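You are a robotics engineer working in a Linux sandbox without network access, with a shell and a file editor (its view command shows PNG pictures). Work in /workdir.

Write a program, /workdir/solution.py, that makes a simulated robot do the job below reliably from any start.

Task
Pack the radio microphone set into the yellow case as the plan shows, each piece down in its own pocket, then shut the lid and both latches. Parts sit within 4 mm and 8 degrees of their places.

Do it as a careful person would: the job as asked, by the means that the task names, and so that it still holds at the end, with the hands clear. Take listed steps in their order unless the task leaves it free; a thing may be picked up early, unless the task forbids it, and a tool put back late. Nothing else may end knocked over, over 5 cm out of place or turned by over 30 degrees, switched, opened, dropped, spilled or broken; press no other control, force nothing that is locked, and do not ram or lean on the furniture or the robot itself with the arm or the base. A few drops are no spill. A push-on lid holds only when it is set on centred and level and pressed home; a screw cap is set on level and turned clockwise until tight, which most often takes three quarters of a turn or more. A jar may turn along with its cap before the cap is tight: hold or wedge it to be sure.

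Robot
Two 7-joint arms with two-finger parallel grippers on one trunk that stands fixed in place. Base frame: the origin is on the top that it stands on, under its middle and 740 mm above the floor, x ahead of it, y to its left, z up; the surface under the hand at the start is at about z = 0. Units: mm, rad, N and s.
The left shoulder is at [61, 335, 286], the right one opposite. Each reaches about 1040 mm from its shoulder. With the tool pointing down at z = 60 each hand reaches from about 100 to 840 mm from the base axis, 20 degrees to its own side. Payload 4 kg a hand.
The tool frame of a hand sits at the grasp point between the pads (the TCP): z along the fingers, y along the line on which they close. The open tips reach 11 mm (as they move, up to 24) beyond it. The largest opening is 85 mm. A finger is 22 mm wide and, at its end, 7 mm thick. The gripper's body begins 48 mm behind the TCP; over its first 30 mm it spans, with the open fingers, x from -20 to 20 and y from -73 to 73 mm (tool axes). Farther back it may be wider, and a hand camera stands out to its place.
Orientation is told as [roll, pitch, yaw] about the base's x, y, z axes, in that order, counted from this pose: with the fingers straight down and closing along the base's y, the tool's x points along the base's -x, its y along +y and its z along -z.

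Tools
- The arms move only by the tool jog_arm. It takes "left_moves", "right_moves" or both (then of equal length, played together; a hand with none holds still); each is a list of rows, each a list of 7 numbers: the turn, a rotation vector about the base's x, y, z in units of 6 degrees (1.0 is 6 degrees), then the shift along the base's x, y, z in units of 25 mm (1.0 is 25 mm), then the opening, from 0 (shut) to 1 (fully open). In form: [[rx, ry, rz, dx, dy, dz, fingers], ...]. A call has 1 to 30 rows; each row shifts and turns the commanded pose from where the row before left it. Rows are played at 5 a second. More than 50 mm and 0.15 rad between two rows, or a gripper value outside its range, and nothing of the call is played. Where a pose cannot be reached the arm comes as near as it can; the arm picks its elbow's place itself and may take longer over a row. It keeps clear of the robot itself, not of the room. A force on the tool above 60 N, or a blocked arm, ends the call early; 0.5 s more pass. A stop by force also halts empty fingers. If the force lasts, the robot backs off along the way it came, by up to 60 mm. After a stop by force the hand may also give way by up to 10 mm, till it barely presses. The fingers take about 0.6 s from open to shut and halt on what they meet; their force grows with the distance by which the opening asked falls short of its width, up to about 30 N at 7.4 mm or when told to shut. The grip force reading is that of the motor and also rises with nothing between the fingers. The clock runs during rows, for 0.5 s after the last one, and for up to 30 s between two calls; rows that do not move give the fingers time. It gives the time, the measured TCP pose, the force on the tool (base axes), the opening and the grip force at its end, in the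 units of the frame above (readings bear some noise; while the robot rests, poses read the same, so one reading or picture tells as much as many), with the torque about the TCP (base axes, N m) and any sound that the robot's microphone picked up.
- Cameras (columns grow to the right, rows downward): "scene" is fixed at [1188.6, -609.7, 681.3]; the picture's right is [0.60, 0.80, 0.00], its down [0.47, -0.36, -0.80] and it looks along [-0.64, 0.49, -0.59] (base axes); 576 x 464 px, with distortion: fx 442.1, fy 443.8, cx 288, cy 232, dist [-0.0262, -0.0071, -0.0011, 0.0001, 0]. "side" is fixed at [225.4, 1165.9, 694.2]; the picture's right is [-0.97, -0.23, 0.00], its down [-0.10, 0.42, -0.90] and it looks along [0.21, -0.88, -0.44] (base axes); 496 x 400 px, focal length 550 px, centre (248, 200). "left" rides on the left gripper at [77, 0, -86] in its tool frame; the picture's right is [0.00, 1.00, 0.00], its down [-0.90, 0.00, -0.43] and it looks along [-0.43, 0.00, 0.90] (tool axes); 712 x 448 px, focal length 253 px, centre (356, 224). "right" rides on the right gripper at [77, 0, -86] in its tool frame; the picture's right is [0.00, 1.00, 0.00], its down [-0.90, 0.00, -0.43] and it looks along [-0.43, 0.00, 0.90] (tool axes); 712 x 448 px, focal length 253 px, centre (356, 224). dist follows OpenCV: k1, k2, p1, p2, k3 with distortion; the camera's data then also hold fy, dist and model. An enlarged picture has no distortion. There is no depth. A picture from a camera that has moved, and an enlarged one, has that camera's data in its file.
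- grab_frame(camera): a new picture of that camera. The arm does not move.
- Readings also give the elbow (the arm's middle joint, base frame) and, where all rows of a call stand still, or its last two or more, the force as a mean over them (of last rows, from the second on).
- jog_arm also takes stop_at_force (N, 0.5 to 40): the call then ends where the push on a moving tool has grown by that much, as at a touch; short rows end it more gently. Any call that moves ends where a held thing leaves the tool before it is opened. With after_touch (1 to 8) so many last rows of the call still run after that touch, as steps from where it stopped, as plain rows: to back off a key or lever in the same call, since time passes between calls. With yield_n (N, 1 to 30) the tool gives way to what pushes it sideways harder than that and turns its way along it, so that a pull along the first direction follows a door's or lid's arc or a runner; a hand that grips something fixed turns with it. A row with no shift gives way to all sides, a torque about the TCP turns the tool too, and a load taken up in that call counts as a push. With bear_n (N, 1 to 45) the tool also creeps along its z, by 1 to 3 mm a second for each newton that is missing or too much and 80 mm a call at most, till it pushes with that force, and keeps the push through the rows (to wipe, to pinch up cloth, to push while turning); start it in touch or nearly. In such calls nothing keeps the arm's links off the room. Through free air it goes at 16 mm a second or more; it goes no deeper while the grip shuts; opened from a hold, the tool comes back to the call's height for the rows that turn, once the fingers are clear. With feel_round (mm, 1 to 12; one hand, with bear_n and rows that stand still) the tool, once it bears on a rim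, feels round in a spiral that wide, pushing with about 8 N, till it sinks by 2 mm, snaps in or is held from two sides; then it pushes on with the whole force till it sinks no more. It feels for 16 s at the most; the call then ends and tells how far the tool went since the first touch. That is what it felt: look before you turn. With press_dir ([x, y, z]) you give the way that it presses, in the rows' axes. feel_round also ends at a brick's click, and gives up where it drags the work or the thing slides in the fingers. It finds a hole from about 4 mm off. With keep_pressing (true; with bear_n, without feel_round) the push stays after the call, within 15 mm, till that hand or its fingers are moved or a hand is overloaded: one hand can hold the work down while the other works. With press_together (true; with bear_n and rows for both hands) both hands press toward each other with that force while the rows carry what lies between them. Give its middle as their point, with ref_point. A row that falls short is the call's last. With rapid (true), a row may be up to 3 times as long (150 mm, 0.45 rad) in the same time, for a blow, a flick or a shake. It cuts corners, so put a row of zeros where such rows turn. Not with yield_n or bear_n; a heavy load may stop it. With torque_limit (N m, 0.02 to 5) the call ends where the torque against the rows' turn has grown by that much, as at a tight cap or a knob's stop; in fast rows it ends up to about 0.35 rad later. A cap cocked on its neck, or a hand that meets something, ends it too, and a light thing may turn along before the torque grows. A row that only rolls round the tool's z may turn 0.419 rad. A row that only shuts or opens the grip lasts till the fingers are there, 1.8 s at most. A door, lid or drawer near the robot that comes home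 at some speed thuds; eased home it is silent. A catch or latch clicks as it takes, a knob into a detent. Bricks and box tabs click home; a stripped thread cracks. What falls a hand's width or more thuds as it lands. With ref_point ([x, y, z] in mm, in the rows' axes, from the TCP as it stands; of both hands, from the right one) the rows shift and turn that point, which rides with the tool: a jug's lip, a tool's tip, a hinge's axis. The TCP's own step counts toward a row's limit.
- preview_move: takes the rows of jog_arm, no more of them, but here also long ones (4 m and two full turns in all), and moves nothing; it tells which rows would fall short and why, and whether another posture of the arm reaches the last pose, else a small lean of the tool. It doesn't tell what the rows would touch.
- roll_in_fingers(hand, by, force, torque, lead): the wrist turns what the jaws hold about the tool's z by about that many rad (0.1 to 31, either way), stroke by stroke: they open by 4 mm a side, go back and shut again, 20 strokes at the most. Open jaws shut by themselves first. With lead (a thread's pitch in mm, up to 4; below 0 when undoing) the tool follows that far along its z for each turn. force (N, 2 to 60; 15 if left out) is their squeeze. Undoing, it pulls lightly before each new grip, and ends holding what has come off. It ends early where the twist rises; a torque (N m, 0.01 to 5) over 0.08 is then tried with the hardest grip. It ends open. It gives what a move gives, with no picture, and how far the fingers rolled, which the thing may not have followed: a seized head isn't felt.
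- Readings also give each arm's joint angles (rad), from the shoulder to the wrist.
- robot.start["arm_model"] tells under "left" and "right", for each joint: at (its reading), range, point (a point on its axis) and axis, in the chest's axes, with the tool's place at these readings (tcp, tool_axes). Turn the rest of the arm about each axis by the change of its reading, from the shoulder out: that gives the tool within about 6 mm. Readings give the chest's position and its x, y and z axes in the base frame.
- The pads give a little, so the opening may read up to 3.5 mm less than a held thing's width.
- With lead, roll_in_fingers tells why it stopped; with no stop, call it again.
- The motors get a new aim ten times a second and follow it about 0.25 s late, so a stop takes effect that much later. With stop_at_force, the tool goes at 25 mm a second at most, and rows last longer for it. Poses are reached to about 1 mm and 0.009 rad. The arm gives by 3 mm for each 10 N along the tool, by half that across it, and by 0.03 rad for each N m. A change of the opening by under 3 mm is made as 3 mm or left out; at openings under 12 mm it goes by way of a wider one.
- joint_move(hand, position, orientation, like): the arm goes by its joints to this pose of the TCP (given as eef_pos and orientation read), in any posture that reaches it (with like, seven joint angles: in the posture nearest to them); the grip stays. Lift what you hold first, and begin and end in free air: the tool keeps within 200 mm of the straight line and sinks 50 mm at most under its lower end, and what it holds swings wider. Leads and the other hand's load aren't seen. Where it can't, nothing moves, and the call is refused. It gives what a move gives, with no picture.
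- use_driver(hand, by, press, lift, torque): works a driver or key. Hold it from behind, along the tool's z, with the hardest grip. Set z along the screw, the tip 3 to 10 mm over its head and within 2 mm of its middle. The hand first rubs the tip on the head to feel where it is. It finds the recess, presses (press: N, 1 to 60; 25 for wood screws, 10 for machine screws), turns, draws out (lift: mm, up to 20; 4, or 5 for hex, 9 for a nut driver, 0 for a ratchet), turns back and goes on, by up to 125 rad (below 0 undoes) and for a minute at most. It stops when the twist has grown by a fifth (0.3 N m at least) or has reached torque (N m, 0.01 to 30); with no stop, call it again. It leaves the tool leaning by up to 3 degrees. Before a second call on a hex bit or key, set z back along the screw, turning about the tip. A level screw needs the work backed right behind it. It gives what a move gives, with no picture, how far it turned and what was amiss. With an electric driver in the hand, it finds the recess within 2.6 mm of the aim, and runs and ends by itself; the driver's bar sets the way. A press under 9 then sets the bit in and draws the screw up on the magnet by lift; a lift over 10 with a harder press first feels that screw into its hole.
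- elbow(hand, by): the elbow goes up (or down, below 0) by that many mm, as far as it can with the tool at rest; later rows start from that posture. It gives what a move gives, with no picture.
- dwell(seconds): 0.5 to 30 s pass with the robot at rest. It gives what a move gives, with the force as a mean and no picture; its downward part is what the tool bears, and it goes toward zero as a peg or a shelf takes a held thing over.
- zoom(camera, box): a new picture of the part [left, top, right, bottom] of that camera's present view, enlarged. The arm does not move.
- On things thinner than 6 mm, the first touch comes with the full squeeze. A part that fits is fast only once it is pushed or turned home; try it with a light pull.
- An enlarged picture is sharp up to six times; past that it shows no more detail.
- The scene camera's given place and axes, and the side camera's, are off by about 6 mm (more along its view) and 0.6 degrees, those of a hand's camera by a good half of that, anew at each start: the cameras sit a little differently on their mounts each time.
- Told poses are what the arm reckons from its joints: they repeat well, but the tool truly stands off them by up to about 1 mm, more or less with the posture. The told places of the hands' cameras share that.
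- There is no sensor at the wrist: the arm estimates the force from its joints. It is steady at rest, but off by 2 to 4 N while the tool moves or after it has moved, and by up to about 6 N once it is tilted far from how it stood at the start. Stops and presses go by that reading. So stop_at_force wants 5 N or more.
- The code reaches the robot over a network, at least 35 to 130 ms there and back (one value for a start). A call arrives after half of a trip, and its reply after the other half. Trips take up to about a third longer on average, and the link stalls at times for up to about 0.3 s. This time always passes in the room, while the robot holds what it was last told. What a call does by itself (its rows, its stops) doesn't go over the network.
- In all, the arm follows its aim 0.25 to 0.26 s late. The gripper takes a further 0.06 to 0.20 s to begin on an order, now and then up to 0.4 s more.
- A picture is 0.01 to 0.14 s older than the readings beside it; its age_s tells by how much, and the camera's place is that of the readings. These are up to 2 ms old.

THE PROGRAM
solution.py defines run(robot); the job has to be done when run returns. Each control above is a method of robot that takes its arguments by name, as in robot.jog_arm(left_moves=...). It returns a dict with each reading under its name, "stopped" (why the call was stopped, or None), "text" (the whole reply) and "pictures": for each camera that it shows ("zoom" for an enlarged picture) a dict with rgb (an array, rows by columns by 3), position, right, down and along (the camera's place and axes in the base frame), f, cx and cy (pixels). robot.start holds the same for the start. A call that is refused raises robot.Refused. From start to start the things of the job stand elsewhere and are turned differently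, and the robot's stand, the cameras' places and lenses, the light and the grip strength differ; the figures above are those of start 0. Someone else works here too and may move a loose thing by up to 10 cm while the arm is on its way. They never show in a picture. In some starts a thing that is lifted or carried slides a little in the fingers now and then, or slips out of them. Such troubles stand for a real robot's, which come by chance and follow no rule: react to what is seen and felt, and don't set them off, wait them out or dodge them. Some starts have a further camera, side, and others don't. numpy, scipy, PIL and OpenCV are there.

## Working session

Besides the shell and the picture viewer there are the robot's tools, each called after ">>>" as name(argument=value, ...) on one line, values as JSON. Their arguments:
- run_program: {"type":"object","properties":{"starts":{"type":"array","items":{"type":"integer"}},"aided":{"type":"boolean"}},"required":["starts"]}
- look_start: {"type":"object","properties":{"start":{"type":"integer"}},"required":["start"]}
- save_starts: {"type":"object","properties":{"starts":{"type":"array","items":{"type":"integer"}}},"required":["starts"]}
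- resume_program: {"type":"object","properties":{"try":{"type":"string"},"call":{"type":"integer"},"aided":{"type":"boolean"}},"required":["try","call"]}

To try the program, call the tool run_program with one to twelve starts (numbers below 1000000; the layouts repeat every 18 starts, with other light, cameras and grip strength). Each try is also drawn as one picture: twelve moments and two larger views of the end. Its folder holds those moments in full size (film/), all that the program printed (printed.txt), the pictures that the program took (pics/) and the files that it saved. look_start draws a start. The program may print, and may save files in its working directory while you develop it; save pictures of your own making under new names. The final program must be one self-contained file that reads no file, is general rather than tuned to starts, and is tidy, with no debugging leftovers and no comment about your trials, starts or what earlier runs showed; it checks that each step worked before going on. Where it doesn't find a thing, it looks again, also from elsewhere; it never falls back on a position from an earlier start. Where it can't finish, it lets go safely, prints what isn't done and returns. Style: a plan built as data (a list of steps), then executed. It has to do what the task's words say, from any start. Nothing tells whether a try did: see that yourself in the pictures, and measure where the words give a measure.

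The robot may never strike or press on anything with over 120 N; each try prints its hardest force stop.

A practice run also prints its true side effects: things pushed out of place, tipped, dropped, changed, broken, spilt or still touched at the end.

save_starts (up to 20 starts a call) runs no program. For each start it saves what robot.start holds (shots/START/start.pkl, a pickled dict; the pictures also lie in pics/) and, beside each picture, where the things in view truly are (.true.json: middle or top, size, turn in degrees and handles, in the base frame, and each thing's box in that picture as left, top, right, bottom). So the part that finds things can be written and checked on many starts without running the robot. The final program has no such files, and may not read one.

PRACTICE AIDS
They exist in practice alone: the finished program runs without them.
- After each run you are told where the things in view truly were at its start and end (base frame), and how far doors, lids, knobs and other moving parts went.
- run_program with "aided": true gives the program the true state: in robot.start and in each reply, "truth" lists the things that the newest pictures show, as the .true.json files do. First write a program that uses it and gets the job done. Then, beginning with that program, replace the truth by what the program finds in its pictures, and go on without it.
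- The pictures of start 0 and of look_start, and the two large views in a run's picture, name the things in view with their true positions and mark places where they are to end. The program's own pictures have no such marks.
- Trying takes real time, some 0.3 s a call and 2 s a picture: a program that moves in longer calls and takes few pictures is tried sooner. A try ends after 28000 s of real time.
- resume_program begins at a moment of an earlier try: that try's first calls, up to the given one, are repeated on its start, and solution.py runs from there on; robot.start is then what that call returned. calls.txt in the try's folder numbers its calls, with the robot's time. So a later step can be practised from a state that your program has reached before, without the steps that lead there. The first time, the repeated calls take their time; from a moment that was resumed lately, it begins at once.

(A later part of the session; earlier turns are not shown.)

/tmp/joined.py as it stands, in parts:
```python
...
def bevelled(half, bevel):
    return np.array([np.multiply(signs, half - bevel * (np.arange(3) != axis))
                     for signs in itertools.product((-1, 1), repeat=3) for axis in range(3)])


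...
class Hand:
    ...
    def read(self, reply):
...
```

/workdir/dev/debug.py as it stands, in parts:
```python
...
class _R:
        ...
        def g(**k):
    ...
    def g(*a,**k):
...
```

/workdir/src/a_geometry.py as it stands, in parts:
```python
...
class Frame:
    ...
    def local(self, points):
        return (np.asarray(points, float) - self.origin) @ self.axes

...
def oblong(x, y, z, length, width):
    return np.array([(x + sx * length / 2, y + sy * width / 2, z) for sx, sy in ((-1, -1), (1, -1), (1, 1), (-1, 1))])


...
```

```bash
cd /workdir && grep -v CANNOT runs/042_start187/log.txt | cut -c1-200 | head -50; grep "take" runs/042_start187/moves.txt | head -14 | cut -c1-220
```

```text
[385 589s] choose NONE 
[385 589s] choose NONE 
[385 589s] restage stage False spare cell 
[385 589s] choose NONE 
[385 589s] choose NONE 
[385 589s] restage stage False spare cell 
[388 595s] choose NONE 
[388 595s] restage stage False spare cell 
[388 595s] choose NONE 
[388 595s] restage stage False spare cell 
[388 595s] choose NONE 
[388 595s] restage stage False spare cell 
[389 595s] choose spare cell left [ -7. -88. 132.] [   0.  -12. -276.] w34.278625699932476 twist 0.0 tcost -4 legs 4 
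[393 606s] track   #0 spare cell 1.5 0.84 shown 1.00 err [ 0.5 -0.2 -0. ] 2.5 tilt 0 
[397 612s] feel   short 0.1 [-0.1  0.  -0.1] F [1.6 1.8 0.7] 
[399 614s] fingers   0 -> 37.1 40.9 
[403 619s] take SETBACK the fingers missed the spare cell
[411 640s] recover  
[416 659s] visit left [  -8. -166.  260.] [  11. -433.] share 0.52 
[418 659s] match   #2 spare cell 0.86 [ -7. -86.  29.] err [ 0.3  0.  -0. ] -179.5 tilt 0 
[418 659s] read_label   [0.39 0.92] 
[418 659s] choose NONE 
[418 659s] choose NONE 
[418 659s] restage stage False spare cell 
[418 659s] choose NONE 
[418 659s] choose NONE 
[418 659s] restage stage False spare cell 
[424 680s] choose NONE 
[424 680s] restage stage False spare cell 
[424 680s] choose NONE 
[424 680s] restage stage False spare cell 
[424 680s] choose NONE 
[424 680s] restage stage False spare cell 
[425 680s] choose spare cell left [ -7. -89. 132.] [  -0.  -12. -277.] w34.278625699932476 twist 0.0 tcost -4 legs 4 
[429 691s] track   #3 spare cell 0.9 0.84 shown 1.00 err [-0.1 -0.9 -0. ] 2.6 tilt 0 
[433 697s] feel   short 1.2 [-0.4  0.  -1.1] F [ 2.1  0.5 -1. ] 
[435 699s] fingers   0 -> 37.4 40.6 
[439 704s] take SETBACK the fingers missed the spare cell
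[447 725s] recover  
[452 742s] visit right [   2. -139.  262.] [  0. 432.] share 0.53 
[454 742s] match   #5 spare cell 0.86 [ -8. -86.  29.] err [-1.2  0.4 -0. ] -177.9 tilt 0 
[454 742s] read_label   [0.41 0.92] 
[454 742s] choose NONE 
[454 742s] choose NONE 
[454 742s] restage stage False spare cell 
[454 742s] choose NONE 
[454 742s] choose NONE 
[454 742s] restage stage False spare cell 
[460 762s] choose NONE 
[460 762s] restage stage False spare cell 
390 602.6 jog_arm left 30 pos [ 26.6 -85.3 288.8] err [-0.4 -0.6 -0.2] open 61.9 F [0.4, 0.8, -0.2] {} None ['take']
391 605.0 jog_arm left 9 pos [ -6.8 -88.3 132.1] err [ 0.6  0.1 -0.4] open 61.9 F [-0.2, 0.7, -0.8] {} None ['take']
394 607.1 jog_arm left 1 pos [ -8.1 -90.1 102.1] err [ 0.3 -0.3  0.1] open 61.9 F [1.3, 0.9, 0.2] {} None ['take']
402 618.2 jog_arm left 5 pos [ -7.6 -89.8 132.5] err [ 0.9 -0.2  0.8] open 62.6 F [-0.1, -0.3, -3.3] {} None ['take']
426 687.5 jog_arm left 30 pos [ 26.8 -84.9 288.3] err [-0.5  0.  -0.7] open 63.4 F [1.1, 0.2, -0.5] {} None ['take']
427 689.9 jog_arm left 9 pos [ -6.6 -88.7 131.6] err [ 0.4 -0.1 -0.9] open 62.6 F [0.0, -0.2, 0.1] {} None ['take']
430 691.9 jog_arm left 1 pos [ -7.4 -89.1 102.3] err [ 0.1  0.  -0.6] open 62.6 F [1.7, 0.6, 0.0] {} None ['take']
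438 703.3 jog_arm left 5 pos [ -7.2 -89.3 132. ] err [ 0.1  0.2 -0.4] open 61.9 F [0.6, -0.3, -2.1] {} None ['take']
462 769.5 jog_arm left 30 pos [ 26.7 -84.1 288. ] err [-0.8  0.6 -1. ] open 61.9 F [1.7, 0.6, -1.0] {} None ['take']
463 771.9 jog_arm left 9 pos [ -8.  -87.7 131.8] err [ 0.4  0.6 -0.7] open 61.9 F [1.2, 1.0, -0.4] {} None ['take']
466 773.9 jog_arm left 1 pos [ -6.1 -90.  102.7] err [0.5 0.  0.1] open 61.9 F [1.5, 0.2, 0.2] {} None ['take']
474 785.6 jog_arm left 5 pos [ -6.3 -89.9 133.3] err [ 0.6 -0.3  0.9] open 61.9 F [1.8, 0.6, -2.7] {} None ['take']
```

```bash
cd /workdir && ls src dev out | head -100 && cat src/d_grasps.py
```

```text
dev:
a1.py
a10.py
a11.py
a12.py
a13.py
a14.py
a15.py
a2.py
a3.py
a4.py
a5.py
a6.py
a7.py
a8.py
a9.py
b140.py
b141.py
base.py
brief.sh
build.py
c1.py
c2.py
c3.py
c4.py
c5.py
c6.py
debug.py
drops.py
e1.py
edit1.py
edit2.py
edit3.py
endcheck.py
ex1.py
ex10.py
ex11.py
ex12.py
ex2.py
ex3.py
ex4.py
ex5.py
ex6.py
ex7.py
ex8.py
ex9.py
fake.py
h1.py
h2.py
h3.py
h4.py
h5.py
jit.py
k1.py
kin0.py
l1.py
l2.py
l3.py
l4.py
la1.py
la2.py
la3.py
la4.py
la5.py
la6.py
la7.py
la8.py
la9.py
lb1.py
lb2.py
lb3.py
lb4.py
lb5.py
lib.py
lk.py
lk2.py
m1.py
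m2.py
m3.py
m4.py
m5.py
m6.py
m7.py
m8.py
m9.py
mont.py
o1.py
o2.py
o3.py
o4.py
o5.py
only_survey.py
p1.py
p2.py
p3.py
probe.py
probe2.py
q1.py
q2.py
q3.py
# ---------------------------------------------------------------- choosing how to take and place a piece

HOVER = 75.0            # how far above its grasp the hand looks at a piece, and how far it lifts it
CARRY_BOTTOM = 104.0    # the height of a carried piece's underside over the case
LET_GO = 8.0            # how much wider than the piece the fingers open where they set it down
TILTS = np.radians([0, 12, -12, 24, -24, 35, -35, 45, -45])

Grasp = namedtuple("Grasp", "frame width twist cost")   # the closing fingers turn the piece by twist
Target = namedtuple("Target", "frame floor cost")       # the finger tips have to stay above floor
Transfer = namedtuple("Transfer", "hand piece grasp target opening rise")


def grasp_at(centre, heading, tilt, width, below):
    """The tool frame whose pads straddle a point and reach that far below it."""
    axes = turn(pitch=tilt, yaw=heading) @ DOWN
    beyond = (below - 11 * abs(np.sin(tilt))) / np.cos(tilt)
    return Frame(centre - axes[:, 2] * (tip_reach(width) - beyond), axes)


def fallen_grasps(piece):
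    """The ways to take a piece however it lies, in its own frame."""
    kind, up = piece.kind, piece.frame.axes[2]
    size = np.array([2 * MIC_RADIUS - 1] * 3 if kind.form == "mic" else kind.size, float)
    if kind.form == "box":
        sides = [(across, width) for across, width in zip(np.eye(3), size) if width <= WIDEST_GRIP]
    else:
        axis = np.eye(3)[0 if kind.form == "mic" else 2]
        level = unit(np.cross(axis, up + 1e-6))
        sides = [(spin(angle * axis) @ level, size[1]) for angle in np.radians(range(0, 180, 30))]
        sides = [side for side in sides if abs(side[0] @ up) < 0.3] + [(axis, size[2])] * (kind.form == "round")
    found = []
    for (side, width), sign, tilt, short in itertools.product(sides, (1, -1), TILTS, (-6, 2, 10)):
        if abs(side @ up) < 0.72:
            across = sign * side
            along = spin(tilt * across) @ unit(across * (up @ across) - up)
            axes = np.c_[np.cross(across, along), across, along]
            depth = max(short, np.abs(along) @ size / 2 - 42 + short)
            for aside in (0, 12, -12) if piece.turns > 2 else (0,):
                tip = (15.0 * (kind.form == "mic"), 0, 0) + axes @ (aside, 0, -depth)
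                cost = (tilt / 0.6) ** 2 + 3 * abs(side @ up) + short / 3 + abs(aside) / 6 + 2 + 5 * (kind is WINDSHIELD and width > size[1])
                found.append(Grasp(Frame(tip - along * tip_reach(width), axes), width, 0.0, cost))
    return found


def cornerwise(kind, grasp):
    """The grasp that a twisting one comes to: a box whose corners both land on the pads is held by them and does not turn."""
    askew = Frame.flat(0, 0, grasp.twist)
    corners = askew.local(bevelled(np.array(kind.size) / 2, kind.bevel))
    aside, across, _ = corners[np.argmax(corners[:, 1])]
    return grasp if 2 * abs(aside) > PAD_WIDTH else Grasp(askew @ grasp.frame, 2 * across, 0.0, grasp.cost)


def grasps(piece, awkward):
    """The ways to take a piece from above, in its own frame; awkward ones turn it on the table first."""
    if piece.turns:
        return fallen_grasps(piece)
    kind = piece.kind
    length, width, height = kind.size
    twists, rolls = (0,), (0,)
    if kind.form == "mic":
        centre, below, rolls = (15, 0, 0), 6, MIC_ROLLS
        sides = [(heading, 2 * MIC_RADIUS - 1, 0) for heading in (0, 180)]
    elif kind.form == "round":
        centre, below = (0, 0, height / 2 - (23 if kind is WINDSHIELD else 12)), 11
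        sides = [(heading, width, 0) for heading in range(0, 360, 30)]
    else:
        centre, below, sides = (0, 0, height / 2 - 13), 13, [(0, width, 0), (180, width, 0)]
        sides += [(90, length, 2.5), (270, length, 2.5)] if length <= WIDEST_GRIP else []
        twists = (20, -20, 35, -35) if awkward else (0,)
    found = []
    for (heading, span, cost), tilt, twist, roll in itertools.product(sides, TILTS, twists, rolls):
        if not (twist and span > width):
            frame = grasp_at(np.array(centre, float), np.radians(heading), tilt, span, below + 3 * abs(tilt) * (kind.form != "mic"))
            grasp = Grasp(Frame(axes=turn(roll)) @ frame, span, np.radians(twist), cost + (tilt / 0.3) ** 2 + abs(twist) / 8)
            found.append(cornerwise(kind, grasp) if twist else grasp)
    return found


def seats(case, pocket, either_way):
    """The ways a piece fits its pocket: with its print reading as on the plan, or either way."""
    kind, place = pocket.kinds[0], case @ seat(pocket)
    if kind.form == "mic":
        return [Target(place @ Frame(axes=turn(roll)), FOAM_TOP + 1, 0.0) for roll in MIC_ROLLS]
    return [Target(place @ Frame.flat(0, 0, np.radians(angle)), FOAM_TOP + 1, 9.0 * bool(angle and kind.text))
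            for angle in range(0, 360, 180 if kind.form == "box" else 90) if either_way or not (angle and kind.text)]


def taking(piece, grasp):
    """The tool's pose at which it takes a piece."""
    return (piece.frame @ Frame.flat(0, 0, grasp.twist) @ grasp.frame).tool_pose()


def putting(target, tool, width):
    """The tool's pose at which it lets a piece go; tool is its frame in the piece's."""
    frame = target.frame @ tool
    tips = frame(oblong(0, 0, tip_reach(width), PAD_WIDTH, width + 14))
    return shifted(frame.tool_pose(), UP * max(0, target.floor - tips[:, 2].min()))


def over(pose, kind, target):
    """The pose above a place at which a carried piece clears everything in the case."""
    return shifted(pose, UP * (CARRY_BOTTOM - target.frame.origin[2] + np.abs(target.frame.axes[2]) @ kind.size / 2))


def crowding(gap, least):
    return np.where(gap < least, np.inf, 12 / (np.abs(gap) + 1))


def stroke_costs(space, strokes, opening, least):
    """What straight strokes (from, to) cost in closeness and reach; infinite where there is no room."""
    share = np.array([0, 0.12, 0.3, 0.55, 1])[:, None]
    poses = np.concatenate([a + share * (b - a) for a, b in strokes])
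    hand = space.gaps(poses, hand_spheres(opening)).reshape(len(strokes), -1).min(1)
    links, stretch = (part.reshape(len(strokes), -1) for part in space.arm_gaps(poses))
    strain = np.maximum(stretch.max(1) - 680, 0) / 20 + np.maximum(300 - stretch.min(1), 0) / 20
    return crowding(hand, least) + 4 * crowding(links.min(1), LINK_GAP + 2) + strain


def placings(space, kind, tool, width, targets, least=1.5):
    """(cost, target, pose) for each target at which a hand has room to set a piece down; tool is its frame in the piece's."""
    def upright(target):
        _, across, along = (target.frame.axes @ tool.axes)[2]
        return abs(across) < 0.35 and along < -0.6

    targets = list(filter(upright, targets))
    if not targets:
        return []
    puts = [putting(target, tool, width) for target in targets]
    costs = stroke_costs(space, [(put, over(put, kind, target)) for put, target in zip(puts, targets)], width + LET_GO, least)
    falls = [put[2] - target.frame(tool.origin)[2] for put, target in zip(puts, targets)]
    return [(cost + target.cost + fall, target, put) for cost, target, put, fall in zip(costs, targets, puts, falls) if cost < np.inf and fall < 4]


def transfers(hand, solids, piece, targets, awkward=False):
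    """(cost, transfer) for each way in which the hand has room to take the piece and to set it down."""
    arm, space = hand.arm, Space(hand.arm, solids)
    own, skin = Solids(piece.solids()), piece.skin()
    found = []
    for grasp in grasps(piece, awkward):
        take = taking(piece, grasp)
        if not space.arm.elbow_up(take[None])[3][0]:
            continue
        turned = (piece.frame @ Frame.flat(0, 0, grasp.twist))(skin[:, :3])
        rises = [UP] + ([unit(arm.wrist(take) - take[:3]) / np.cos(take[4])] if abs(take[4]) > 0.1 else [])
        takes = []
        for rise, spare in itertools.product(rises, (28, 15)):
            span = (grasp.width + PAD_WIDTH * abs(np.sin(grasp.twist))) / np.cos(grasp.twist)
            opening = min(span + spare, FULL_OPENING)
            spheres = hand_spheres(opening)
            touch = own.clearance(Frame.of_tool(take)(spheres[:, :3]) + np.outer([0, 12, 25], rise)[:, None], spheres[:, 3])
            lifted = space.for_hand.clearance(turned + np.outer([12, 30, 50, HOVER], rise)[:, None], skin[:, 3])
            if touch.min() > 1 and (lifted.min() > 4 or rise is UP and not grasp.twist):
                cost = stroke_costs(space, [(take, shifted(take, HOVER * rise))], opening, 3 + 2.5 * piece.touches)[0]
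                takes.append((cost + 20 / spare + (rise is not UP), opening, rise))
        takes = sorted((option for option in takes if option[0] < np.inf), key=lambda option: option[0])
        if not takes:
            continue
        for cost, target, put in placings(space, piece.kind, grasp.frame, grasp.width, targets):
            cost += grasp.cost + np.linalg.norm(take[:3] - arm.shoulder) / 250 + np.linalg.norm(take[:3] - put[:3]) / 100
            found.append((cost + takes[0][0], Transfer(hand, piece, grasp, target, *takes[0][1:])))
    return found


def load_spheres(piece, held, opening):
    """The hand with a piece in it; held is the piece's frame in the tool's."""
    skin = piece.skin()
    return np.r_[hand_spheres(opening), np.c_[held(skin[:, :3]), skin[:, 3]]]


def rehearse(transfer, solids):
    """The poses that lead to the piece and those that follow, if the arm can go through them all from where it is."""
    hand, piece, grasp = transfer[:3]
    before, after = Space(hand.arm, solids + piece.solids()), Space(hand.arm, solids)
    lift = HOVER * transfer.rise
    way_in = before.route(hand.joints, hand.aim, shifted(taking(piece, grasp), lift), hand_spheres(transfer.opening))
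    if way_in is None:
        return None
    hover = way_in.poses[-1]
    fetch = [hover, shifted(hover, -lift), hover]
    joints = after.trace(way_in.joints, fetch)
    if joints is None:
        return None
    put = putting(transfer.target, grasp.frame, grasp.width)
    carry = after.route(joints, hover, over(put, piece.kind, transfer.target),
                        load_spheres(piece, grasp.frame.inverse(), grasp.width), loaded=True)
    if carry is None:
        return None
    above = carry.poses[-1]
    leave = [above, np.r_[put[:3], above[3:]], above]
    return None if after.trace(carry.joints, leave) is None else (way_in.poses, fetch[1:] + carry.poses + leave[1:])
```

```bash
cd /workdir && cat src/j_packing.py
```

```text
# ---------------------------------------------------------------- moving the pieces

EMPTY, SLACK = 8.0, 0.8 # fingers that stand closer than this, or squeeze less, hold nothing
HOME, SUNK = 3.5, 11.0  # a piece that stops closer than this over its seat is down, or at least past the pocket's rim
ASTRAY = 6.5            # a hand that has sunk farther than this from its aim has tipped the piece over the rim
EASY_REACH = 660.0      # from a shoulder, on the level


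class Mover(Workplace):
    """Takes pieces up, and sets them down in a pocket or on the table."""

    def choose(self, pieces, targets, awkward=False, suits=lambda target: True):
        """The cheapest transfer of one of the pieces that an arm can go through, with the poses that lead to it, or None."""
        options = []
        for piece, hand in itertools.product(pieces, self.hands):
            solids = self.scene.solids(piece) + self.other(hand).parked
            options += [(cost + hand.idle, transfer, solids) for cost, transfer in transfers(hand, solids, piece, targets, awkward)]
        extra = Counter({transfer.grasp.frame: self.dice.uniform(0, 2 * self.unrest) for _, transfer, _ in options})
        for _ in range(min(len(options), 40)):
            _, transfer, solids = options.pop(np.argmin([cost + extra[t.grasp.frame] + extra[t.target.frame] for cost, t, _ in options]))
            if not suits(transfer.target):
                extra[transfer.target.frame] += 100
                continue
            ways = rehearse(transfer, solids)
            if ways and self.cleared(transfer.hand, ways[0] + ways[1]):
                return transfer, ways[0]
            extra[transfer.grasp.frame] += 2
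            extra[transfer.target.frame] += 0.5
        return None

    def places(self, piece):
        """Targets on the handiest free spots of the table, at which the piece is no farther from upright than now."""
        skin, case, room = piece.skin(), self.scene.case.frame, Solids(self.scene.solids(piece)[1:])
        as_it_is = Frame((0, 0, (skin[:, 3] - skin[:, :3] @ piece.frame.axes[2]).max()), piece.frame.axes)
        ways = [(Frame.flat(0, 0, case.yaw + yaw) @ frame, turns) for yaw in np.radians(range(0, 360, 45))
                for frame, turns in (*rests(piece.kind), (as_it_is, piece.turns)) if turns <= piece.turns]
        outlines = np.array([frame(skin[:, :3]) for frame, _ in ways])
        spots = np.array([(a + b) / 2 for a, b in itertools.combinations_with_replacement(self.spots, 2) if np.linalg.norm(a - b) < 300])
        reaches = np.array([np.linalg.norm((spots - hand.arm.shoulder)[:, :2], axis=1) for hand in self.hands])
        merits = room.clearance(spots[:, None] + 30 * UP, 0, far=200) - 200 * (case.local(spots)[:, 1] > 100) - 200 * (reaches.min(0) < 200)
        fitting = {}
        for reach in reaches:
            chosen = []
            for index in np.argsort(1000 * (reach > EASY_REACH) - merits):
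                if len(chosen) < 3 and all(np.linalg.norm(spots[index] - other) > 50 for other in chosen):
                    fitting[index] = room.clearance(outlines + spots[index], skin[:, 3]) > 10
                    chosen += [spots[index]] * int(fitting[index].any())
        return [Target(frame.shifted(spots[index]), 2.0, 20 * turns - merits[index] / 40)
                for index, fits in fitting.items() for frame, turns in itertools.compress(ways, fits)]

    def take(self, transfer, way_in):
        """Goes over the piece, grips it and lifts it."""
        hand, piece, grasp = transfer[:3]
        hand.grip = transfer.opening
        hand.go(*way_in)
        self.review(hand, piece)
        pose = hand.near(taking(piece, grasp))
        hover = shifted(pose, HOVER * transfer.rise)
        hand.go(shifted(pose, 45 * transfer.rise))
        if hand.feel(pose) > 4:
            hand.back_off(hover)
            piece.touches += 1
            if piece.touches > 2 * bool(piece.turns):
                self.lose(piece)
            raise Setback(f"the fingers touched something at the {piece.kind.name}")
        hand.fingers(0)
        if not (EMPTY if piece.kind is WINDSHIELD else grasp.width - 4) < hand.opening < grasp.width + 2.5:
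            hand.fingers(transfer.opening)
            hand.back_off(hover)
            self.lose(piece)
            raise Setback(f"the fingers missed the {piece.kind.name}")
        hand.load, hand.grasp, hand.held = piece, grasp, grasp.frame.inverse()
        hand.go(hover, stride=20)

    def watch_load(self, hand):
        """Sees how the piece lies in the fingers, and that it is still there; gives the picture."""
        picture, piece = hand.look(), hand.load
        found = see_held(picture, piece.kind, hand.grasp)
        if found.score > LIKELY:
            hand.held = found.frame
        piece.frame = hand.tool @ hand.held
        if hand.opening < EMPTY or hand.squeeze < SLACK and found.score < SURE:
            hand.load = None
            self.lose(piece)
            raise Setback(f"the {piece.kind.name} has slipped out of the fingers")
        return picture

    def follow_case(self, hand, picture, reach=4.0):
        """Sees where the open case stands; False if the hand had to rise to find it."""
        if self.see_case(hand, picture, reach):
            return True
        self.travel(hand, np.r_[hand.aim[:2], max(hand.aim[2], 260), hand.aim[3:]])
        picture = hand.look()
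        if not (self.see_case(hand, picture, 6) or self.hunt_case(hand, picture, 130, 0.8)):
            raise Setback("the case is not where it was")
        return False

    def placing(self, hand, target):
        """The pose at which a hand sets its load on a target, as it now lies in the fingers."""
        piece = hand.load
        for _, _, pose in placings(Space(hand.arm, self.solids(hand, piece)), piece.kind, hand.held.inverse(), hand.grasp.width, [target], -1):
            return hand.near(pose)
        raise Setback(f"the {piece.kind.name} has slid too far in the fingers")

    def let_go(self, hand):
        """Opens the fingers a little and draws them up clear of the piece."""
        hand.load = None
        hand.fingers(hand.grasp.width + LET_GO)
        hand.back_off(shifted(hand.aim, HOVER * UP))

    def insert(self, hand, target, pocket):
        """Carries the piece over its pocket, lines it up by sight and lowers it till it sits."""
        case, piece = self.scene.case, hand.load
        place = case.frame.inverse() @ target.frame
        clear = (FOAM_TOP + 6 - place.origin[2] + piece.kind.size[2] / 2) * UP

        def put():
            return self.placing(hand, target._replace(frame=case.frame @ place))

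        for _ in range(4):
            self.travel(hand, over(put(), piece.kind, target))
            if not self.follow_case(hand, self.watch_load(hand)):
                continue
            self.travel(hand, over(put(), piece.kind, target))
            if hand.feel(shifted(put(), clear)) > HOME:
                hand.back_off(over(put(), piece.kind, target))
                continue
            if not self.follow_case(hand, self.watch_load(hand), 2.5):
                continue
            hand.go(shifted(put(), clear), stride=10)
            home = put()
            if hand.feel(shifted(home, -0.7 * UP)) > HOME + 0.7:
                self.watch_load(hand)
                hand.bear(10.0, feel_round=4.5)
            if hand.pose[2] - home[2] < SUNK and np.linalg.norm((hand.pose - home)[:2]) < ASTRAY:
                break
            hand.back_off(np.r_[hand.aim[:2], shifted(home, clear)[2:]])
        else:
            raise Setback(f"the {piece.kind.name} does not go into the {pocket.name}")
        certain = (hand.tool @ hand.grasp.frame.inverse()).origin[2] - place.origin[2] < HOME
        piece.pocket, piece.seat = pocket, place
        self.let_go(hand)
        picture = hand.look()
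        if self.follow_case(hand, picture) and not self.sits(hand, picture, piece) or not (certain or self.pat(hand, piece)):
            self.lose(piece)
            raise Setback(f"the {piece.kind.name} does not sit in the {pocket.name}")
        self.unrest = 0

    def sits(self, hand, picture, piece):
        """Whether the picture shows a piece down in its pocket."""
        place = self.scene.case.frame @ piece.seat
        found = settle([picture], piece.kind, place, self.blockers(hand, piece), (1.5, 1.5, 3, 0.03, 0.03, 0.03))
        return found.score > SURE and is_seated(found.frame, place)

    def pat(self, hand, piece):
        """Whether the shut fingers feel the top of the packed piece under them as low as it should be."""
        above, top = hand.aim, piece.seat.origin[2] + (MIC_RADIUS if piece.kind.form == "mic" else piece.kind.size[2] / 2)
        low = shifted(above, UP * (top - hand.tool(oblong(0, 0, tip_reach(0), PAD_WIDTH, 14))[:, 2].min()))
        hand.fingers(0)
        short = hand.feel(low)
        hand.back_off(above)
        return short < HOME + 1

    def set_down(self, hand, target):
        """Sets the piece that a hand holds on the table; how it stands there is then seen anew."""
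        piece = hand.load
        self.travel(hand, over(self.placing(hand, target), piece.kind, target))
        self.watch_load(hand)
        put = self.placing(hand, target)
        hand.go(over(put, piece.kind, target), stride=25)
        if hand.feel(shifted(put, -3 * UP)) > 22:
            hand.back_off(over(put, piece.kind, target))
            self.watch_load(hand)
            self.spots = [spot for spot in self.spots if np.linalg.norm(spot[:2] - target.frame.origin[:2]) > 30] or self.spots
            raise Setback(f"something is in the way of the {piece.kind.name}")
        piece.frame = target.frame
        self.let_go(hand)
        self.lose(piece)

    def put_away(self, hand):
        """Sets the piece that a hand holds on the best free spot that it can get to."""
        piece = hand.load
        self.watch_load(hand)
        space = Space(hand.arm, self.solids(hand, piece))
        options = placings(space, piece.kind, hand.held.inverse(), hand.grasp.width, self.places(piece))
        options.sort(key=lambda option: option[0] + 5 * abs(option[2][4]) + self.dice.uniform(0, 2 * self.unrest)
                     + np.linalg.norm(option[2][:3] - hand.aim[:3]) / 100)
        spheres = load_spheres(piece, hand.held, hand.grasp.width)
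        for _, target, put in options[:25]:
            route = space.route(hand.joints, hand.aim, over(put, piece.kind, target), spheres, loaded=True)
            if route and hand.can([*route.poses, np.r_[put[:3], route.poses[-1][3:]]]):
                return self.set_down(hand, target)
        raise Setback(f"there is no place for the {piece.kind.name}")

    def put_down(self, hand):
        """Lowers the piece that a hand holds onto whatever is right under it, and lets it go there."""
        piece, above = hand.load, hand.aim
        if hand.feel(np.r_[above[:2], 15, above[3:]]) < HOME:
            hand.back_off(above)
            raise Setback(f"there is nothing to set the {piece.kind.name} down on")
        piece.frame = hand.tool @ hand.held
        self.lose(piece)
        self.let_go(hand)

    def free_hands(self):
        """Has the hands set down what they hold."""
        for hand in self.hands:
            for _ in range(3):
                if hand.load:
                    attempt(f"free the {hand.side} hand", self.put_away, hand)
            if hand.load:
                self.put_down(hand)

    def recover(self):
        """Frees the hands after a setback, and takes them up and out of the way."""
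        self.unrest += 1
        self.free_hands()
        for hand in self.hands:
            if hand.aim[2] < 200:
                attempt("raise a hand", self.travel, hand, np.r_[hand.aim[:2], 200, hand.aim[3:]])
        self.withdraw()
```

```bash
cd /workdir && cat dev/ex12.py && grep -n "def oblong" -A8 src/*.py && grep -n "def bevelled" -A10 src/*.py && grep -n "^CELL" src/*.py && grep -n "bevelled" src/*.py
```

```text
_g0=grasps
def grasps(piece,awkward):
    found=_g0(piece,awkward)
    if piece.kind is CELL and np.linalg.norm(piece.frame.origin[:2]-(-8,-87))<30: return [g for g in found if 33<g.width<35]
    return found
def _run(robot):
    j=_restore(robot,'041_start187',61)
    p=j.scene.pieces; pocket=next(p for p in POCKETS if p.name=='inner cell pocket')
    print([ (q.kind.name,q.pocket and q.pocket.name) for q in p])
    print(carry_out(j,Step('cell',j.pack,(pocket,True),3)))
src/a_geometry.py:81:def oblong(x, y, z, length, width):
src/a_geometry.py-82-    return np.array([(x + sx * length / 2, y + sy * width / 2, z) for sx, sy in ((-1, -1), (1, -1), (1, 1), (-1, 1))])
src/a_geometry.py-83-
src/a_geometry.py-84-
src/a_geometry.py-85-def circle(x, y, z, radius, count=40):
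src/a_geometry.py-86-    angles = np.arange(count) * 2 * np.pi / count
src/a_geometry.py-87-    return np.c_[x + radius * np.cos(angles), y + radius * np.sin(angles), np.full(count, z)]
src/a_geometry.py-88-
src/a_geometry.py-89-
src/f_outlines.py:28:def bevelled(half, bevel):
src/f_outlines.py-29-    return np.array([np.multiply(signs, half - bevel * (np.arange(3) != axis))
src/f_outlines.py-30-                     for signs in itertools.product((-1, 1), repeat=3) for axis in range(3)])
src/f_outlines.py-31-
src/f_outlines.py-32-
src/f_outlines.py-33-def lathed(profile):
src/f_outlines.py-34-    """Vertices of a body of revolution from (z, radius) pairs."""
src/f_outlines.py-35-    return np.concatenate([circle(0, 0, z, radius) for z, radius in profile])
src/f_outlines.py-36-
src/f_outlines.py-37-
src/f_outlines.py-38-WINDSHIELD_SHAPE = lathed([(-30, 18.9), (-27, 21), (11, 21), (21.8, 18), (28.3, 10.6), (30, 0.5)])
src/b_things.py:19:CELL = Kind("spare cell", "box", (36, 20, 58), "green", 2.4, (28.8, 12.4), "3.7 V")
src/d_grasps.py:48:    corners = askew.local(bevelled(np.array(kind.size) / 2, kind.bevel))
src/f_outlines.py:28:def bevelled(half, bevel):
src/f_outlines.py:76:            out = [silhouette(bevelled(half, kind.bevel), eye, "light", 0)]
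src/f_outlines.py:78:            out = [silhouette(bevelled(half, kind.bevel), eye, kind.tint, 1)]
src/f_outlines.py:135:        outline = silhouette(bevelled(np.array([165, 125, 55.0]), 3.0) + 55 * UP, eye, channel, 1, 6.0)
src/f_outlines.py:144:    tab = silhouette(bevelled(np.array([15, 8, 2.2]), 0.8) + (0, -20.5, 57), eye, "light", 0, 2.0)
src/f_outlines.py:145:    hook = silhouette(bevelled(np.array([18, 7, 2.2]), 0.8) + (0, -4.5, 59.5), eye, "light", 0, 2.0)
```

```bash
cd /workdir && ls; ls tries | tail -20; cat dev/build.py
```

```text
dev
out
pics
runs
shots
solution.py
src
start0
import glob,sys
src='\n\n'.join(open(f).read().rstrip('\n')+'\n' for f in sorted(glob.glob('/workdir/src/*.py')))
src=src.replace("import Rotation\n\n\n#","import Rotation\n\n#")
for extra in sys.argv[1:]: src+='\n\n'+open('/workdir/dev/'+extra+'.py').read()
compile(src,'solution.py','exec'); open('/workdir/solution.py','w').write(src); print(len(src.splitlines()),'lines')ls: cannot access 'tries': No such file or directory
```

```bash
cd /workdir && python - <<'E'
p='src/d_grasps.py'
s=open(p).read()
s=s.replace("corners = askew.local(bevelled(np.array(kind.size) / 2, kind.bevel))","corners = askew.local(oblong(0, 0, 0, *kind.size[:2]))")
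open(p,'w').write(s)
p='dev/ex12.py'
s=open(p).read()
s=s.replace("33<g.width<35","36.5<g.width<38")
open(p,'w').write(s)
E
sed -n 1,40p src/b_things.py; python dev/build.py debug ex12
```

```text
# ---------------------------------------------------------------- the set, the case, the plan and the stand
# Case frame: origin on the table under the case's middle, x along the hinge, -y toward the latches.
# Piece frame: origin in the piece's middle, z up and x along its print (a microphone's head at +x).

FOAM_TOP, POCKET_FLOOR, CHANNEL_FLOOR, RIM = 46.0, 26.0, 39.0, 62.0
LID_OPEN, LATCH_OPEN = np.radians(100), np.radians(70)
LID_DEPTH = 48.0
LID_TOP = RIM + LID_DEPTH
LATCHES = {"left": -100.0, "right": 100.0}     # where they sit along the front
SHEET_LEAN = np.radians(60.5)
MIC_RADIUS = 15.0
MIC_ROLLS = np.radians([15, -15])     # its twelve-sided body lies still in the channel only when rolled onto a flat

Kind = namedtuple("Kind", "name form size tint bevel label text")
RECEIVER = Kind("receiver", "box", (140, 42, 64), "pale", 3.0, (60, 16), "RECEIVER")
ADAPTER = Kind("mains adapter", "box", (70, 36, 56), "pale", 3.0, None, "12 V")
RED_PACK = Kind("red belt pack", "box", (58, 22, 66), "red", 2.6, (46.4, 13.6), "PACK 1")
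BLUE_PACK = Kind("blue belt pack", "box", (58, 22, 66), "blue", 2.6, (46.4, 13.6), "PACK 2")
CELL = Kind("spare cell", "box", (36, 20, 58), "green", 2.4, (28.8, 12.4), "3.7 V")
TIN = Kind("lapel tin", "round", (42, 42, 52), "gold", 0.0, (28.5, 14), "LAPEL")
WINDSHIELD = Kind("windshield", "round", (42, 42, 60), "orange", 0.0, None, None)
RED_MIC = Kind("red microphone", "mic", (202, 48, 42), "red", 0.0, None, None)
BLUE_MIC = Kind("blue microphone", "mic", (202, 48, 42), "blue", 0.0, None, None)
THE_SET = [RED_MIC, BLUE_MIC, RED_PACK, BLUE_PACK, CELL, CELL, WINDSHIELD, WINDSHIELD, RECEIVER, ADAPTER, TIN]

Pocket = namedtuple("Pocket", "name kinds x y yaw")
POCKETS = [
    Pocket("rear microphone pocket", (RED_MIC, BLUE_MIC), -41.1, -30.2, np.pi),
    Pocket("front microphone pocket", (BLUE_MIC, RED_MIC), 41.1, -84.2, 0.0),
    Pocket("right windshield pocket", (WINDSHIELD,), 118.2, -30.2, 0.0),
    Pocket("left windshield pocket", (WINDSHIELD,), -118.2, -84.2, 0.0),
    Pocket("adapter pocket", (ADAPTER,), 46.1, 76.0, 0.0),
    Pocket("tin pocket", (TIN,), 120.3, 76.0, 0.0),
    Pocket("receiver pocket", (RECEIVER,), -75.2, 76.0, 0.0),
    Pocket("outer cell pocket", (CELL,), 108.3, 22.0, 0.0),
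    Pocket("inner cell pocket", (CELL,), 42.1, 22.0, 0.0),
    Pocket("outer belt pack pocket", (RED_PACK, BLUE_PACK), -112.2, 22.0, 0.0),
    Pocket("inner belt pack pocket", (BLUE_PACK, RED_PACK), -34.1, 22.0, 0.0),
]

2635 lines
```

>>> resume_program(try="041_start187", call=384, aided=true)

```text
start 187: the program ran to its end; ended at 698 s after 68 calls; force stops 0; side effects: none; picture: runs/043_start187/film.png
truly, at the start (base frame, mm): yellow case middle [408.0, -121.0, 31.0], turned 131.0 degrees; radio receiver middle [801.0, -468.0, 32.0], turned 146.0 degrees; mains adapter middle [132.0, 10.0, 28.0], turned -120.0 degrees; lapel tin middle [250.0, 53.0, 26.0], turned -118.0 degrees; red belt pack middle [92.0, -229.0, 33.0], turned -6.0 degrees; blue belt pack middle [542.0, -372.0, 33.0], turned -168.0 degrees; spare cell middle [598.0, -403.0, 29.0], turned -139.0 degrees; spare cell middle [-8.0, -87.0, 29.0], turned -133.0 degrees; windshield middle [613.0, -292.0, 30.0], turned -114.0 degrees; windshield middle [177.0, 128.0, 30.0], turned -109.0 degrees; red vocal microphone middle [726.0, -231.0, 19.0], turned -42.0 degrees; blue vocal microphone middle [262.0, 175.0, 19.0], turned 136.0 degrees; packing plan middle [418.0, -570.0, 133.0], turned 132.0 degrees; yellow case lid middle [271.0, -241.0, 183.0], turned to 100.0 degrees (shut 0.0, open 100.0); yellow case right latch middle [470.0, 66.0, 23.0], turned to 70.0 degrees (shut 0.0, open 70.0); yellow case left latch middle [601.0, -85.0, 23.0], turned to 70.0 degrees (shut 0.0, open 70.0)
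truly, at the end (base frame, mm): yellow case middle [408.0, -121.0, 31.0], turned 131.0 degrees; radio receiver middle [400.0, -226.0, 58.0], turned 131.0 degrees; mains adapter middle [321.0, -136.0, 54.0], turned 131.0 degrees; lapel tin middle [271.0, -80.0, 52.0], turned 130.0 degrees; red belt pack middle [92.0, -229.0, 33.0], turned -6.0 degrees; blue belt pack middle [414.0, -160.0, 59.0], turned 131.0 degrees; spare cell middle [320.0, -54.0, 55.0], turned 131.0 degrees; spare cell middle [364.0, -103.0, 55.0], turned 131.0 degrees; windshield middle [550.0, -153.0, 56.0], turned 14.0 degrees; windshield middle [352.0, -12.0, 56.0], turned -152.0 degrees; red vocal microphone middle [458.0, -132.0, 54.0], turned -49.0 degrees; blue vocal microphone middle [445.0, -35.0, 54.0], turned 131.0 degrees; yellow case lid middle [271.0, -241.0, 183.0], turned to 100.0 degrees (shut 0.0, open 100.0); yellow case right latch middle [470.0, 66.0, 23.0], turned to 70.0 degrees (shut 0.0, open 70.0); yellow case left latch middle [601.0, -85.0, 23.0], turned to 70.0 degrees (shut 0.0, open 70.0); packing plan middle [418.0, -570.0, 133.0], turned 132.0 degrees
truly, parts that move: yellow case lid turns from 0 (shut) to 100 (open) degrees: 100 at the start, 100 to 100 on the way, 100 at the end; yellow case right latch turns from 0 (shut) to 70 (open) degrees: 70 at the start, 70 to 70 on the way, 70 at the end; yellow case left latch turns from 0 (shut) to 70 (open) degrees: 70 at the start, 70 to 70 on the way, 70 at the end
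[('red microphone', 'rear microphone pocket'), ('blue belt pack', 'inner belt pack pocket'), ('spare cell', 'outer cell pocket'), ('windshield', 'left windshield pocket'), ('lapel tin', 'tin pocket'), ('mains adapter', 'adapter pocket'), ('red belt pack', None), ('spare cell', None), ('windshield', 'right windshield pocket'), ('blue microphone', 'front microphone pocket'), ('receiver', 'receiver pocket')]
True
```

View /workdir/runs/043_start187/film.png

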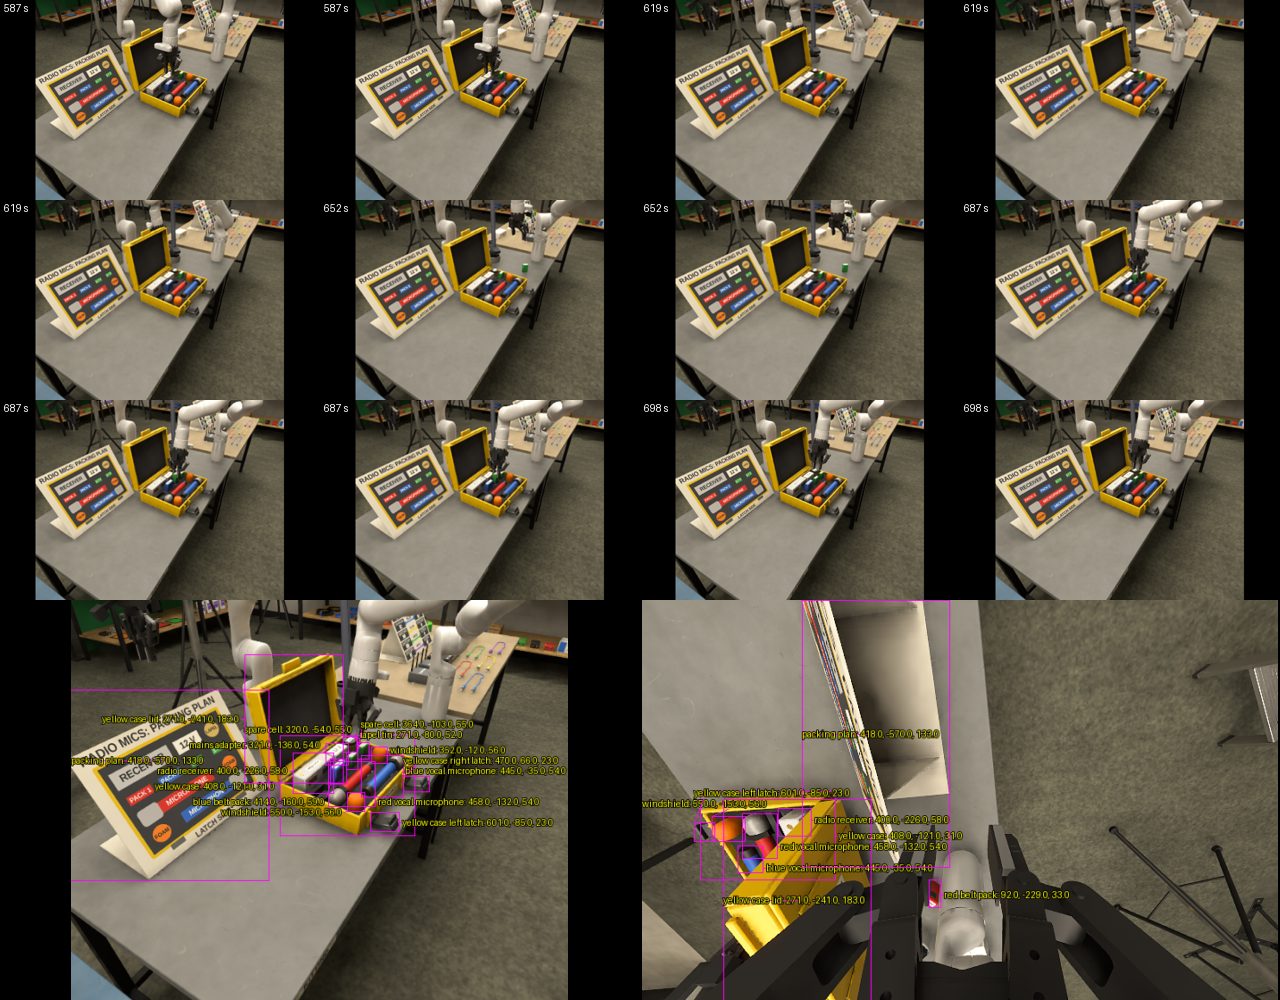

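```bash
cd /workdir && cat runs/043_start187/printed.txt | head -50; tail -80 runs/043_start187/calls.txt | cut -c1-170
```

```text
[('red microphone', 'rear microphone pocket'), ('blue belt pack', 'inner belt pack pocket'), ('spare cell', 'outer cell pocket'), ('windshield', 'left windshield pocket'), ('lapel tin', 'tin pocket'), ('mains adapter', 'adapter pocket'), ('red belt pack', None), ('spare cell', None), ('windshield', 'right windshield pocket'), ('blue microphone', 'front microphone pocket'), ('receiver', 'receiver pocket')]
True
373 576.6 s jog_arm
374 577.6 s dwell
375 577.7 s grab_frame
376 578.8 s jog_arm
377 579.9 s dwell
378 581.6 s jog_arm
379 582.7 s dwell
380 583.7 s jog_arm
381 584.8 s dwell
382 586.4 s jog_arm
383 587.5 s dwell
384 587.5 s grab_frame
385 588.7 s dwell
386 588.9 s preview_move
387 593.8 s jog_arm
388 594.9 s dwell
389 596.1 s preview_move
390 603.4 s jog_arm
391 605.8 s jog_arm
392 606.9 s dwell
393 607.0 s grab_frame
394 608.0 s jog_arm
395 609.1 s dwell
396 611.7 s jog_arm
397 612.8 s dwell
398 615.2 s jog_arm
399 616.3 s dwell
400 618.0 s jog_arm
401 619.1 s dwell
402 619.3 s preview_move
403 624.9 s jog_arm
404 626.0 s dwell
405 626.0 s grab_frame
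406 627.0 s jog_arm
407 628.0 s dwell
408 633.1 s jog_arm
409 634.2 s dwell
410 635.2 s jog_arm
411 636.2 s dwell
412 637.8 s jog_arm
413 638.9 s dwell
414 639.5 s preview_move
415 646.1 s jog_arm
416 649.1 s jog_arm
417 650.2 s dwell
418 650.3 s grab_frame
419 650.6 s zoom
420 651.8 s preview_move
421 658.4 s jog_arm
422 659.8 s jog_arm
423 660.9 s dwell
424 661.0 s grab_frame
425 661.8 s jog_arm
426 662.9 s dwell
427 665.5 s jog_arm
428 666.6 s dwell
429 668.2 s jog_arm
430 669.3 s dwell
431 671.1 s jog_arm
432 672.2 s dwell
433 672.3 s preview_move
434 679.0 s jog_arm
435 680.0 s jog_arm
436 681.1 s dwell
437 681.2 s grab_frame
438 681.5 s preview_move
439 682.2 s jog_arm
440 683.3 s dwell
441 686.1 s jog_arm
442 687.2 s dwell
443 687.3 s grab_frame
444 688.3 s jog_arm
445 689.3 s dwell
446 691.2 s jog_arm
447 692.3 s dwell
448 693.8 s jog_arm
449 694.9 s dwell
450 696.5 s jog_arm
451 697.5 s dwell
452 697.6 s grab_frame
```

```bash
cd /workdir && python dev/build.py && python - <<'E'
import ast,re,collections
s=open('solution.py').read()
t=ast.parse(s)
names=collections.Counter(re.findall(r'[A-Za-z_][A-Za-z_0-9]*',s))
defs=[]
for n in ast.walk(t):
    if isinstance(n,(ast.FunctionDef,ast.ClassDef)): defs.append(n.name)
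for n in t.body:
    if isinstance(n,ast.Assign):
        for tg in n.targets:
            for x in ast.walk(tg):
                if isinstance(x,ast.Name): defs.append(x.id)
    if isinstance(n,(ast.Import,ast.ImportFrom)):
        for a in n.names: defs.append((a.asname or a.name).split('.')[0])
print('unused',[d for d in defs if names[d]<2])
print('open/file',re.findall(r'.*\b(?:open\(|pickle|imread|imwrite|np\.load|np\.save|truth|os\.).*',s))
print('words',re.findall(r'.*(?:debug|trial|TODO|start \d|earlier run).*',s,re.I))
print(max(len(l) for l in s.splitlines()))
E
python -m pyflakes solution.py 2>&1 | head; cp solution.py out/solution_v6.py; rm -rf out/src_v6; cp -r src out/src_v6; diff out/solution_v5.py solution.py
```

```text
2534 lines
unused ['__call__', '__matmul__']
open/file []
words []
153
python3.13: No module named pyflakes
15c15
< FULL_OPENING, WIDEST_GRIP = 85.0, 70.0
---
> FULL_OPENING, WIDEST_GRIP, PAD_WIDTH = 85.0, 70.0, 22.0
621a622,629
> def cornerwise(kind, grasp):
>     """The grasp that a twisting one comes to: a box whose corners both land on the pads is held by them and does not turn."""
>     askew = Frame.flat(0, 0, grasp.twist)
>     corners = askew.local(oblong(0, 0, 0, *kind.size[:2]))
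>     aside, across, _ = corners[np.argmax(corners[:, 1])]
>     return grasp if 2 * abs(aside) > PAD_WIDTH else Grasp(askew @ grasp.frame, 2 * across, 0.0, grasp.cost)
> 
> 
643c651,652
<             found.append(Grasp(Frame(axes=turn(roll)) @ frame, span, np.radians(twist), cost + (tilt / 0.3) ** 2 + abs(twist) / 8))
---
>             grasp = Grasp(Frame(axes=turn(roll)) @ frame, span, np.radians(twist), cost + (tilt / 0.3) ** 2 + abs(twist) / 8)
>             found.append(cornerwise(kind, grasp) if twist else grasp)
664c673
<     tips = frame(oblong(0, 0, tip_reach(width), 22, width + 14))
---
>     tips = frame(oblong(0, 0, tip_reach(width), PAD_WIDTH, width + 14))
715c724
<             span = (grasp.width + 22 * abs(np.sin(grasp.twist))) / np.cos(grasp.twist)
---
>             span = (grasp.width + PAD_WIDTH * abs(np.sin(grasp.twist))) / np.cos(grasp.twist)
965c974
< def fit(sights, spread, reaches=(3.0, 2.0, 1.2, 1.0)):
---
> def fit(sights, spread, reaches=(3.0, 2.0, 1.2, 1.0), guess=0.0):
968c977
<     change, support, count = np.zeros(len(spread)), 0.0, 0
---
>     change, support, count = guess + np.zeros(len(spread)), 0.0, 0
1395a1405,1414
> def first_guess(sights, spread, frame):
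>     """The change that best explains where a wide search finds a thing near a frame in each picture."""
>     slopes, offsets = [np.eye(len(spread))], [np.zeros(len(spread))]
>     for picture, edges, place, _ in sights:
>         expected = picture.camera.local(frame.origin)
>         slopes.append(np.array([place(step).origin - expected for step in np.diag(spread)]).T)
>         offsets.append(picture.camera.local(search([picture], edges, [frame], 27, 3, rise=18)[0][1].origin) - expected)
>     return spread * np.linalg.lstsq(np.concatenate(slopes), np.concatenate(offsets), rcond=None)[0]
> 
> 
1411c1430
<     found = fit(sights, spread, (10, 7, 5, 3, 2, 1.2, 1))
---
>     found = fit(sights, spread, (7, 5, 3, 2, 1.2, 1), first_guess(sights, spread, case))
1785c1804
<         if found.support < 0.45:
---
>         if found.support < 0.72 - 0.08 * self.unrest:
2114c2133
<         low = shifted(above, UP * (top - hand.tool(oblong(0, 0, tip_reach(0), 22, 14))[:, 2].min()))
---
>         low = shifted(above, UP * (top - hand.tool(oblong(0, 0, tip_reach(0), PAD_WIDTH, 14))[:, 2].min()))
```

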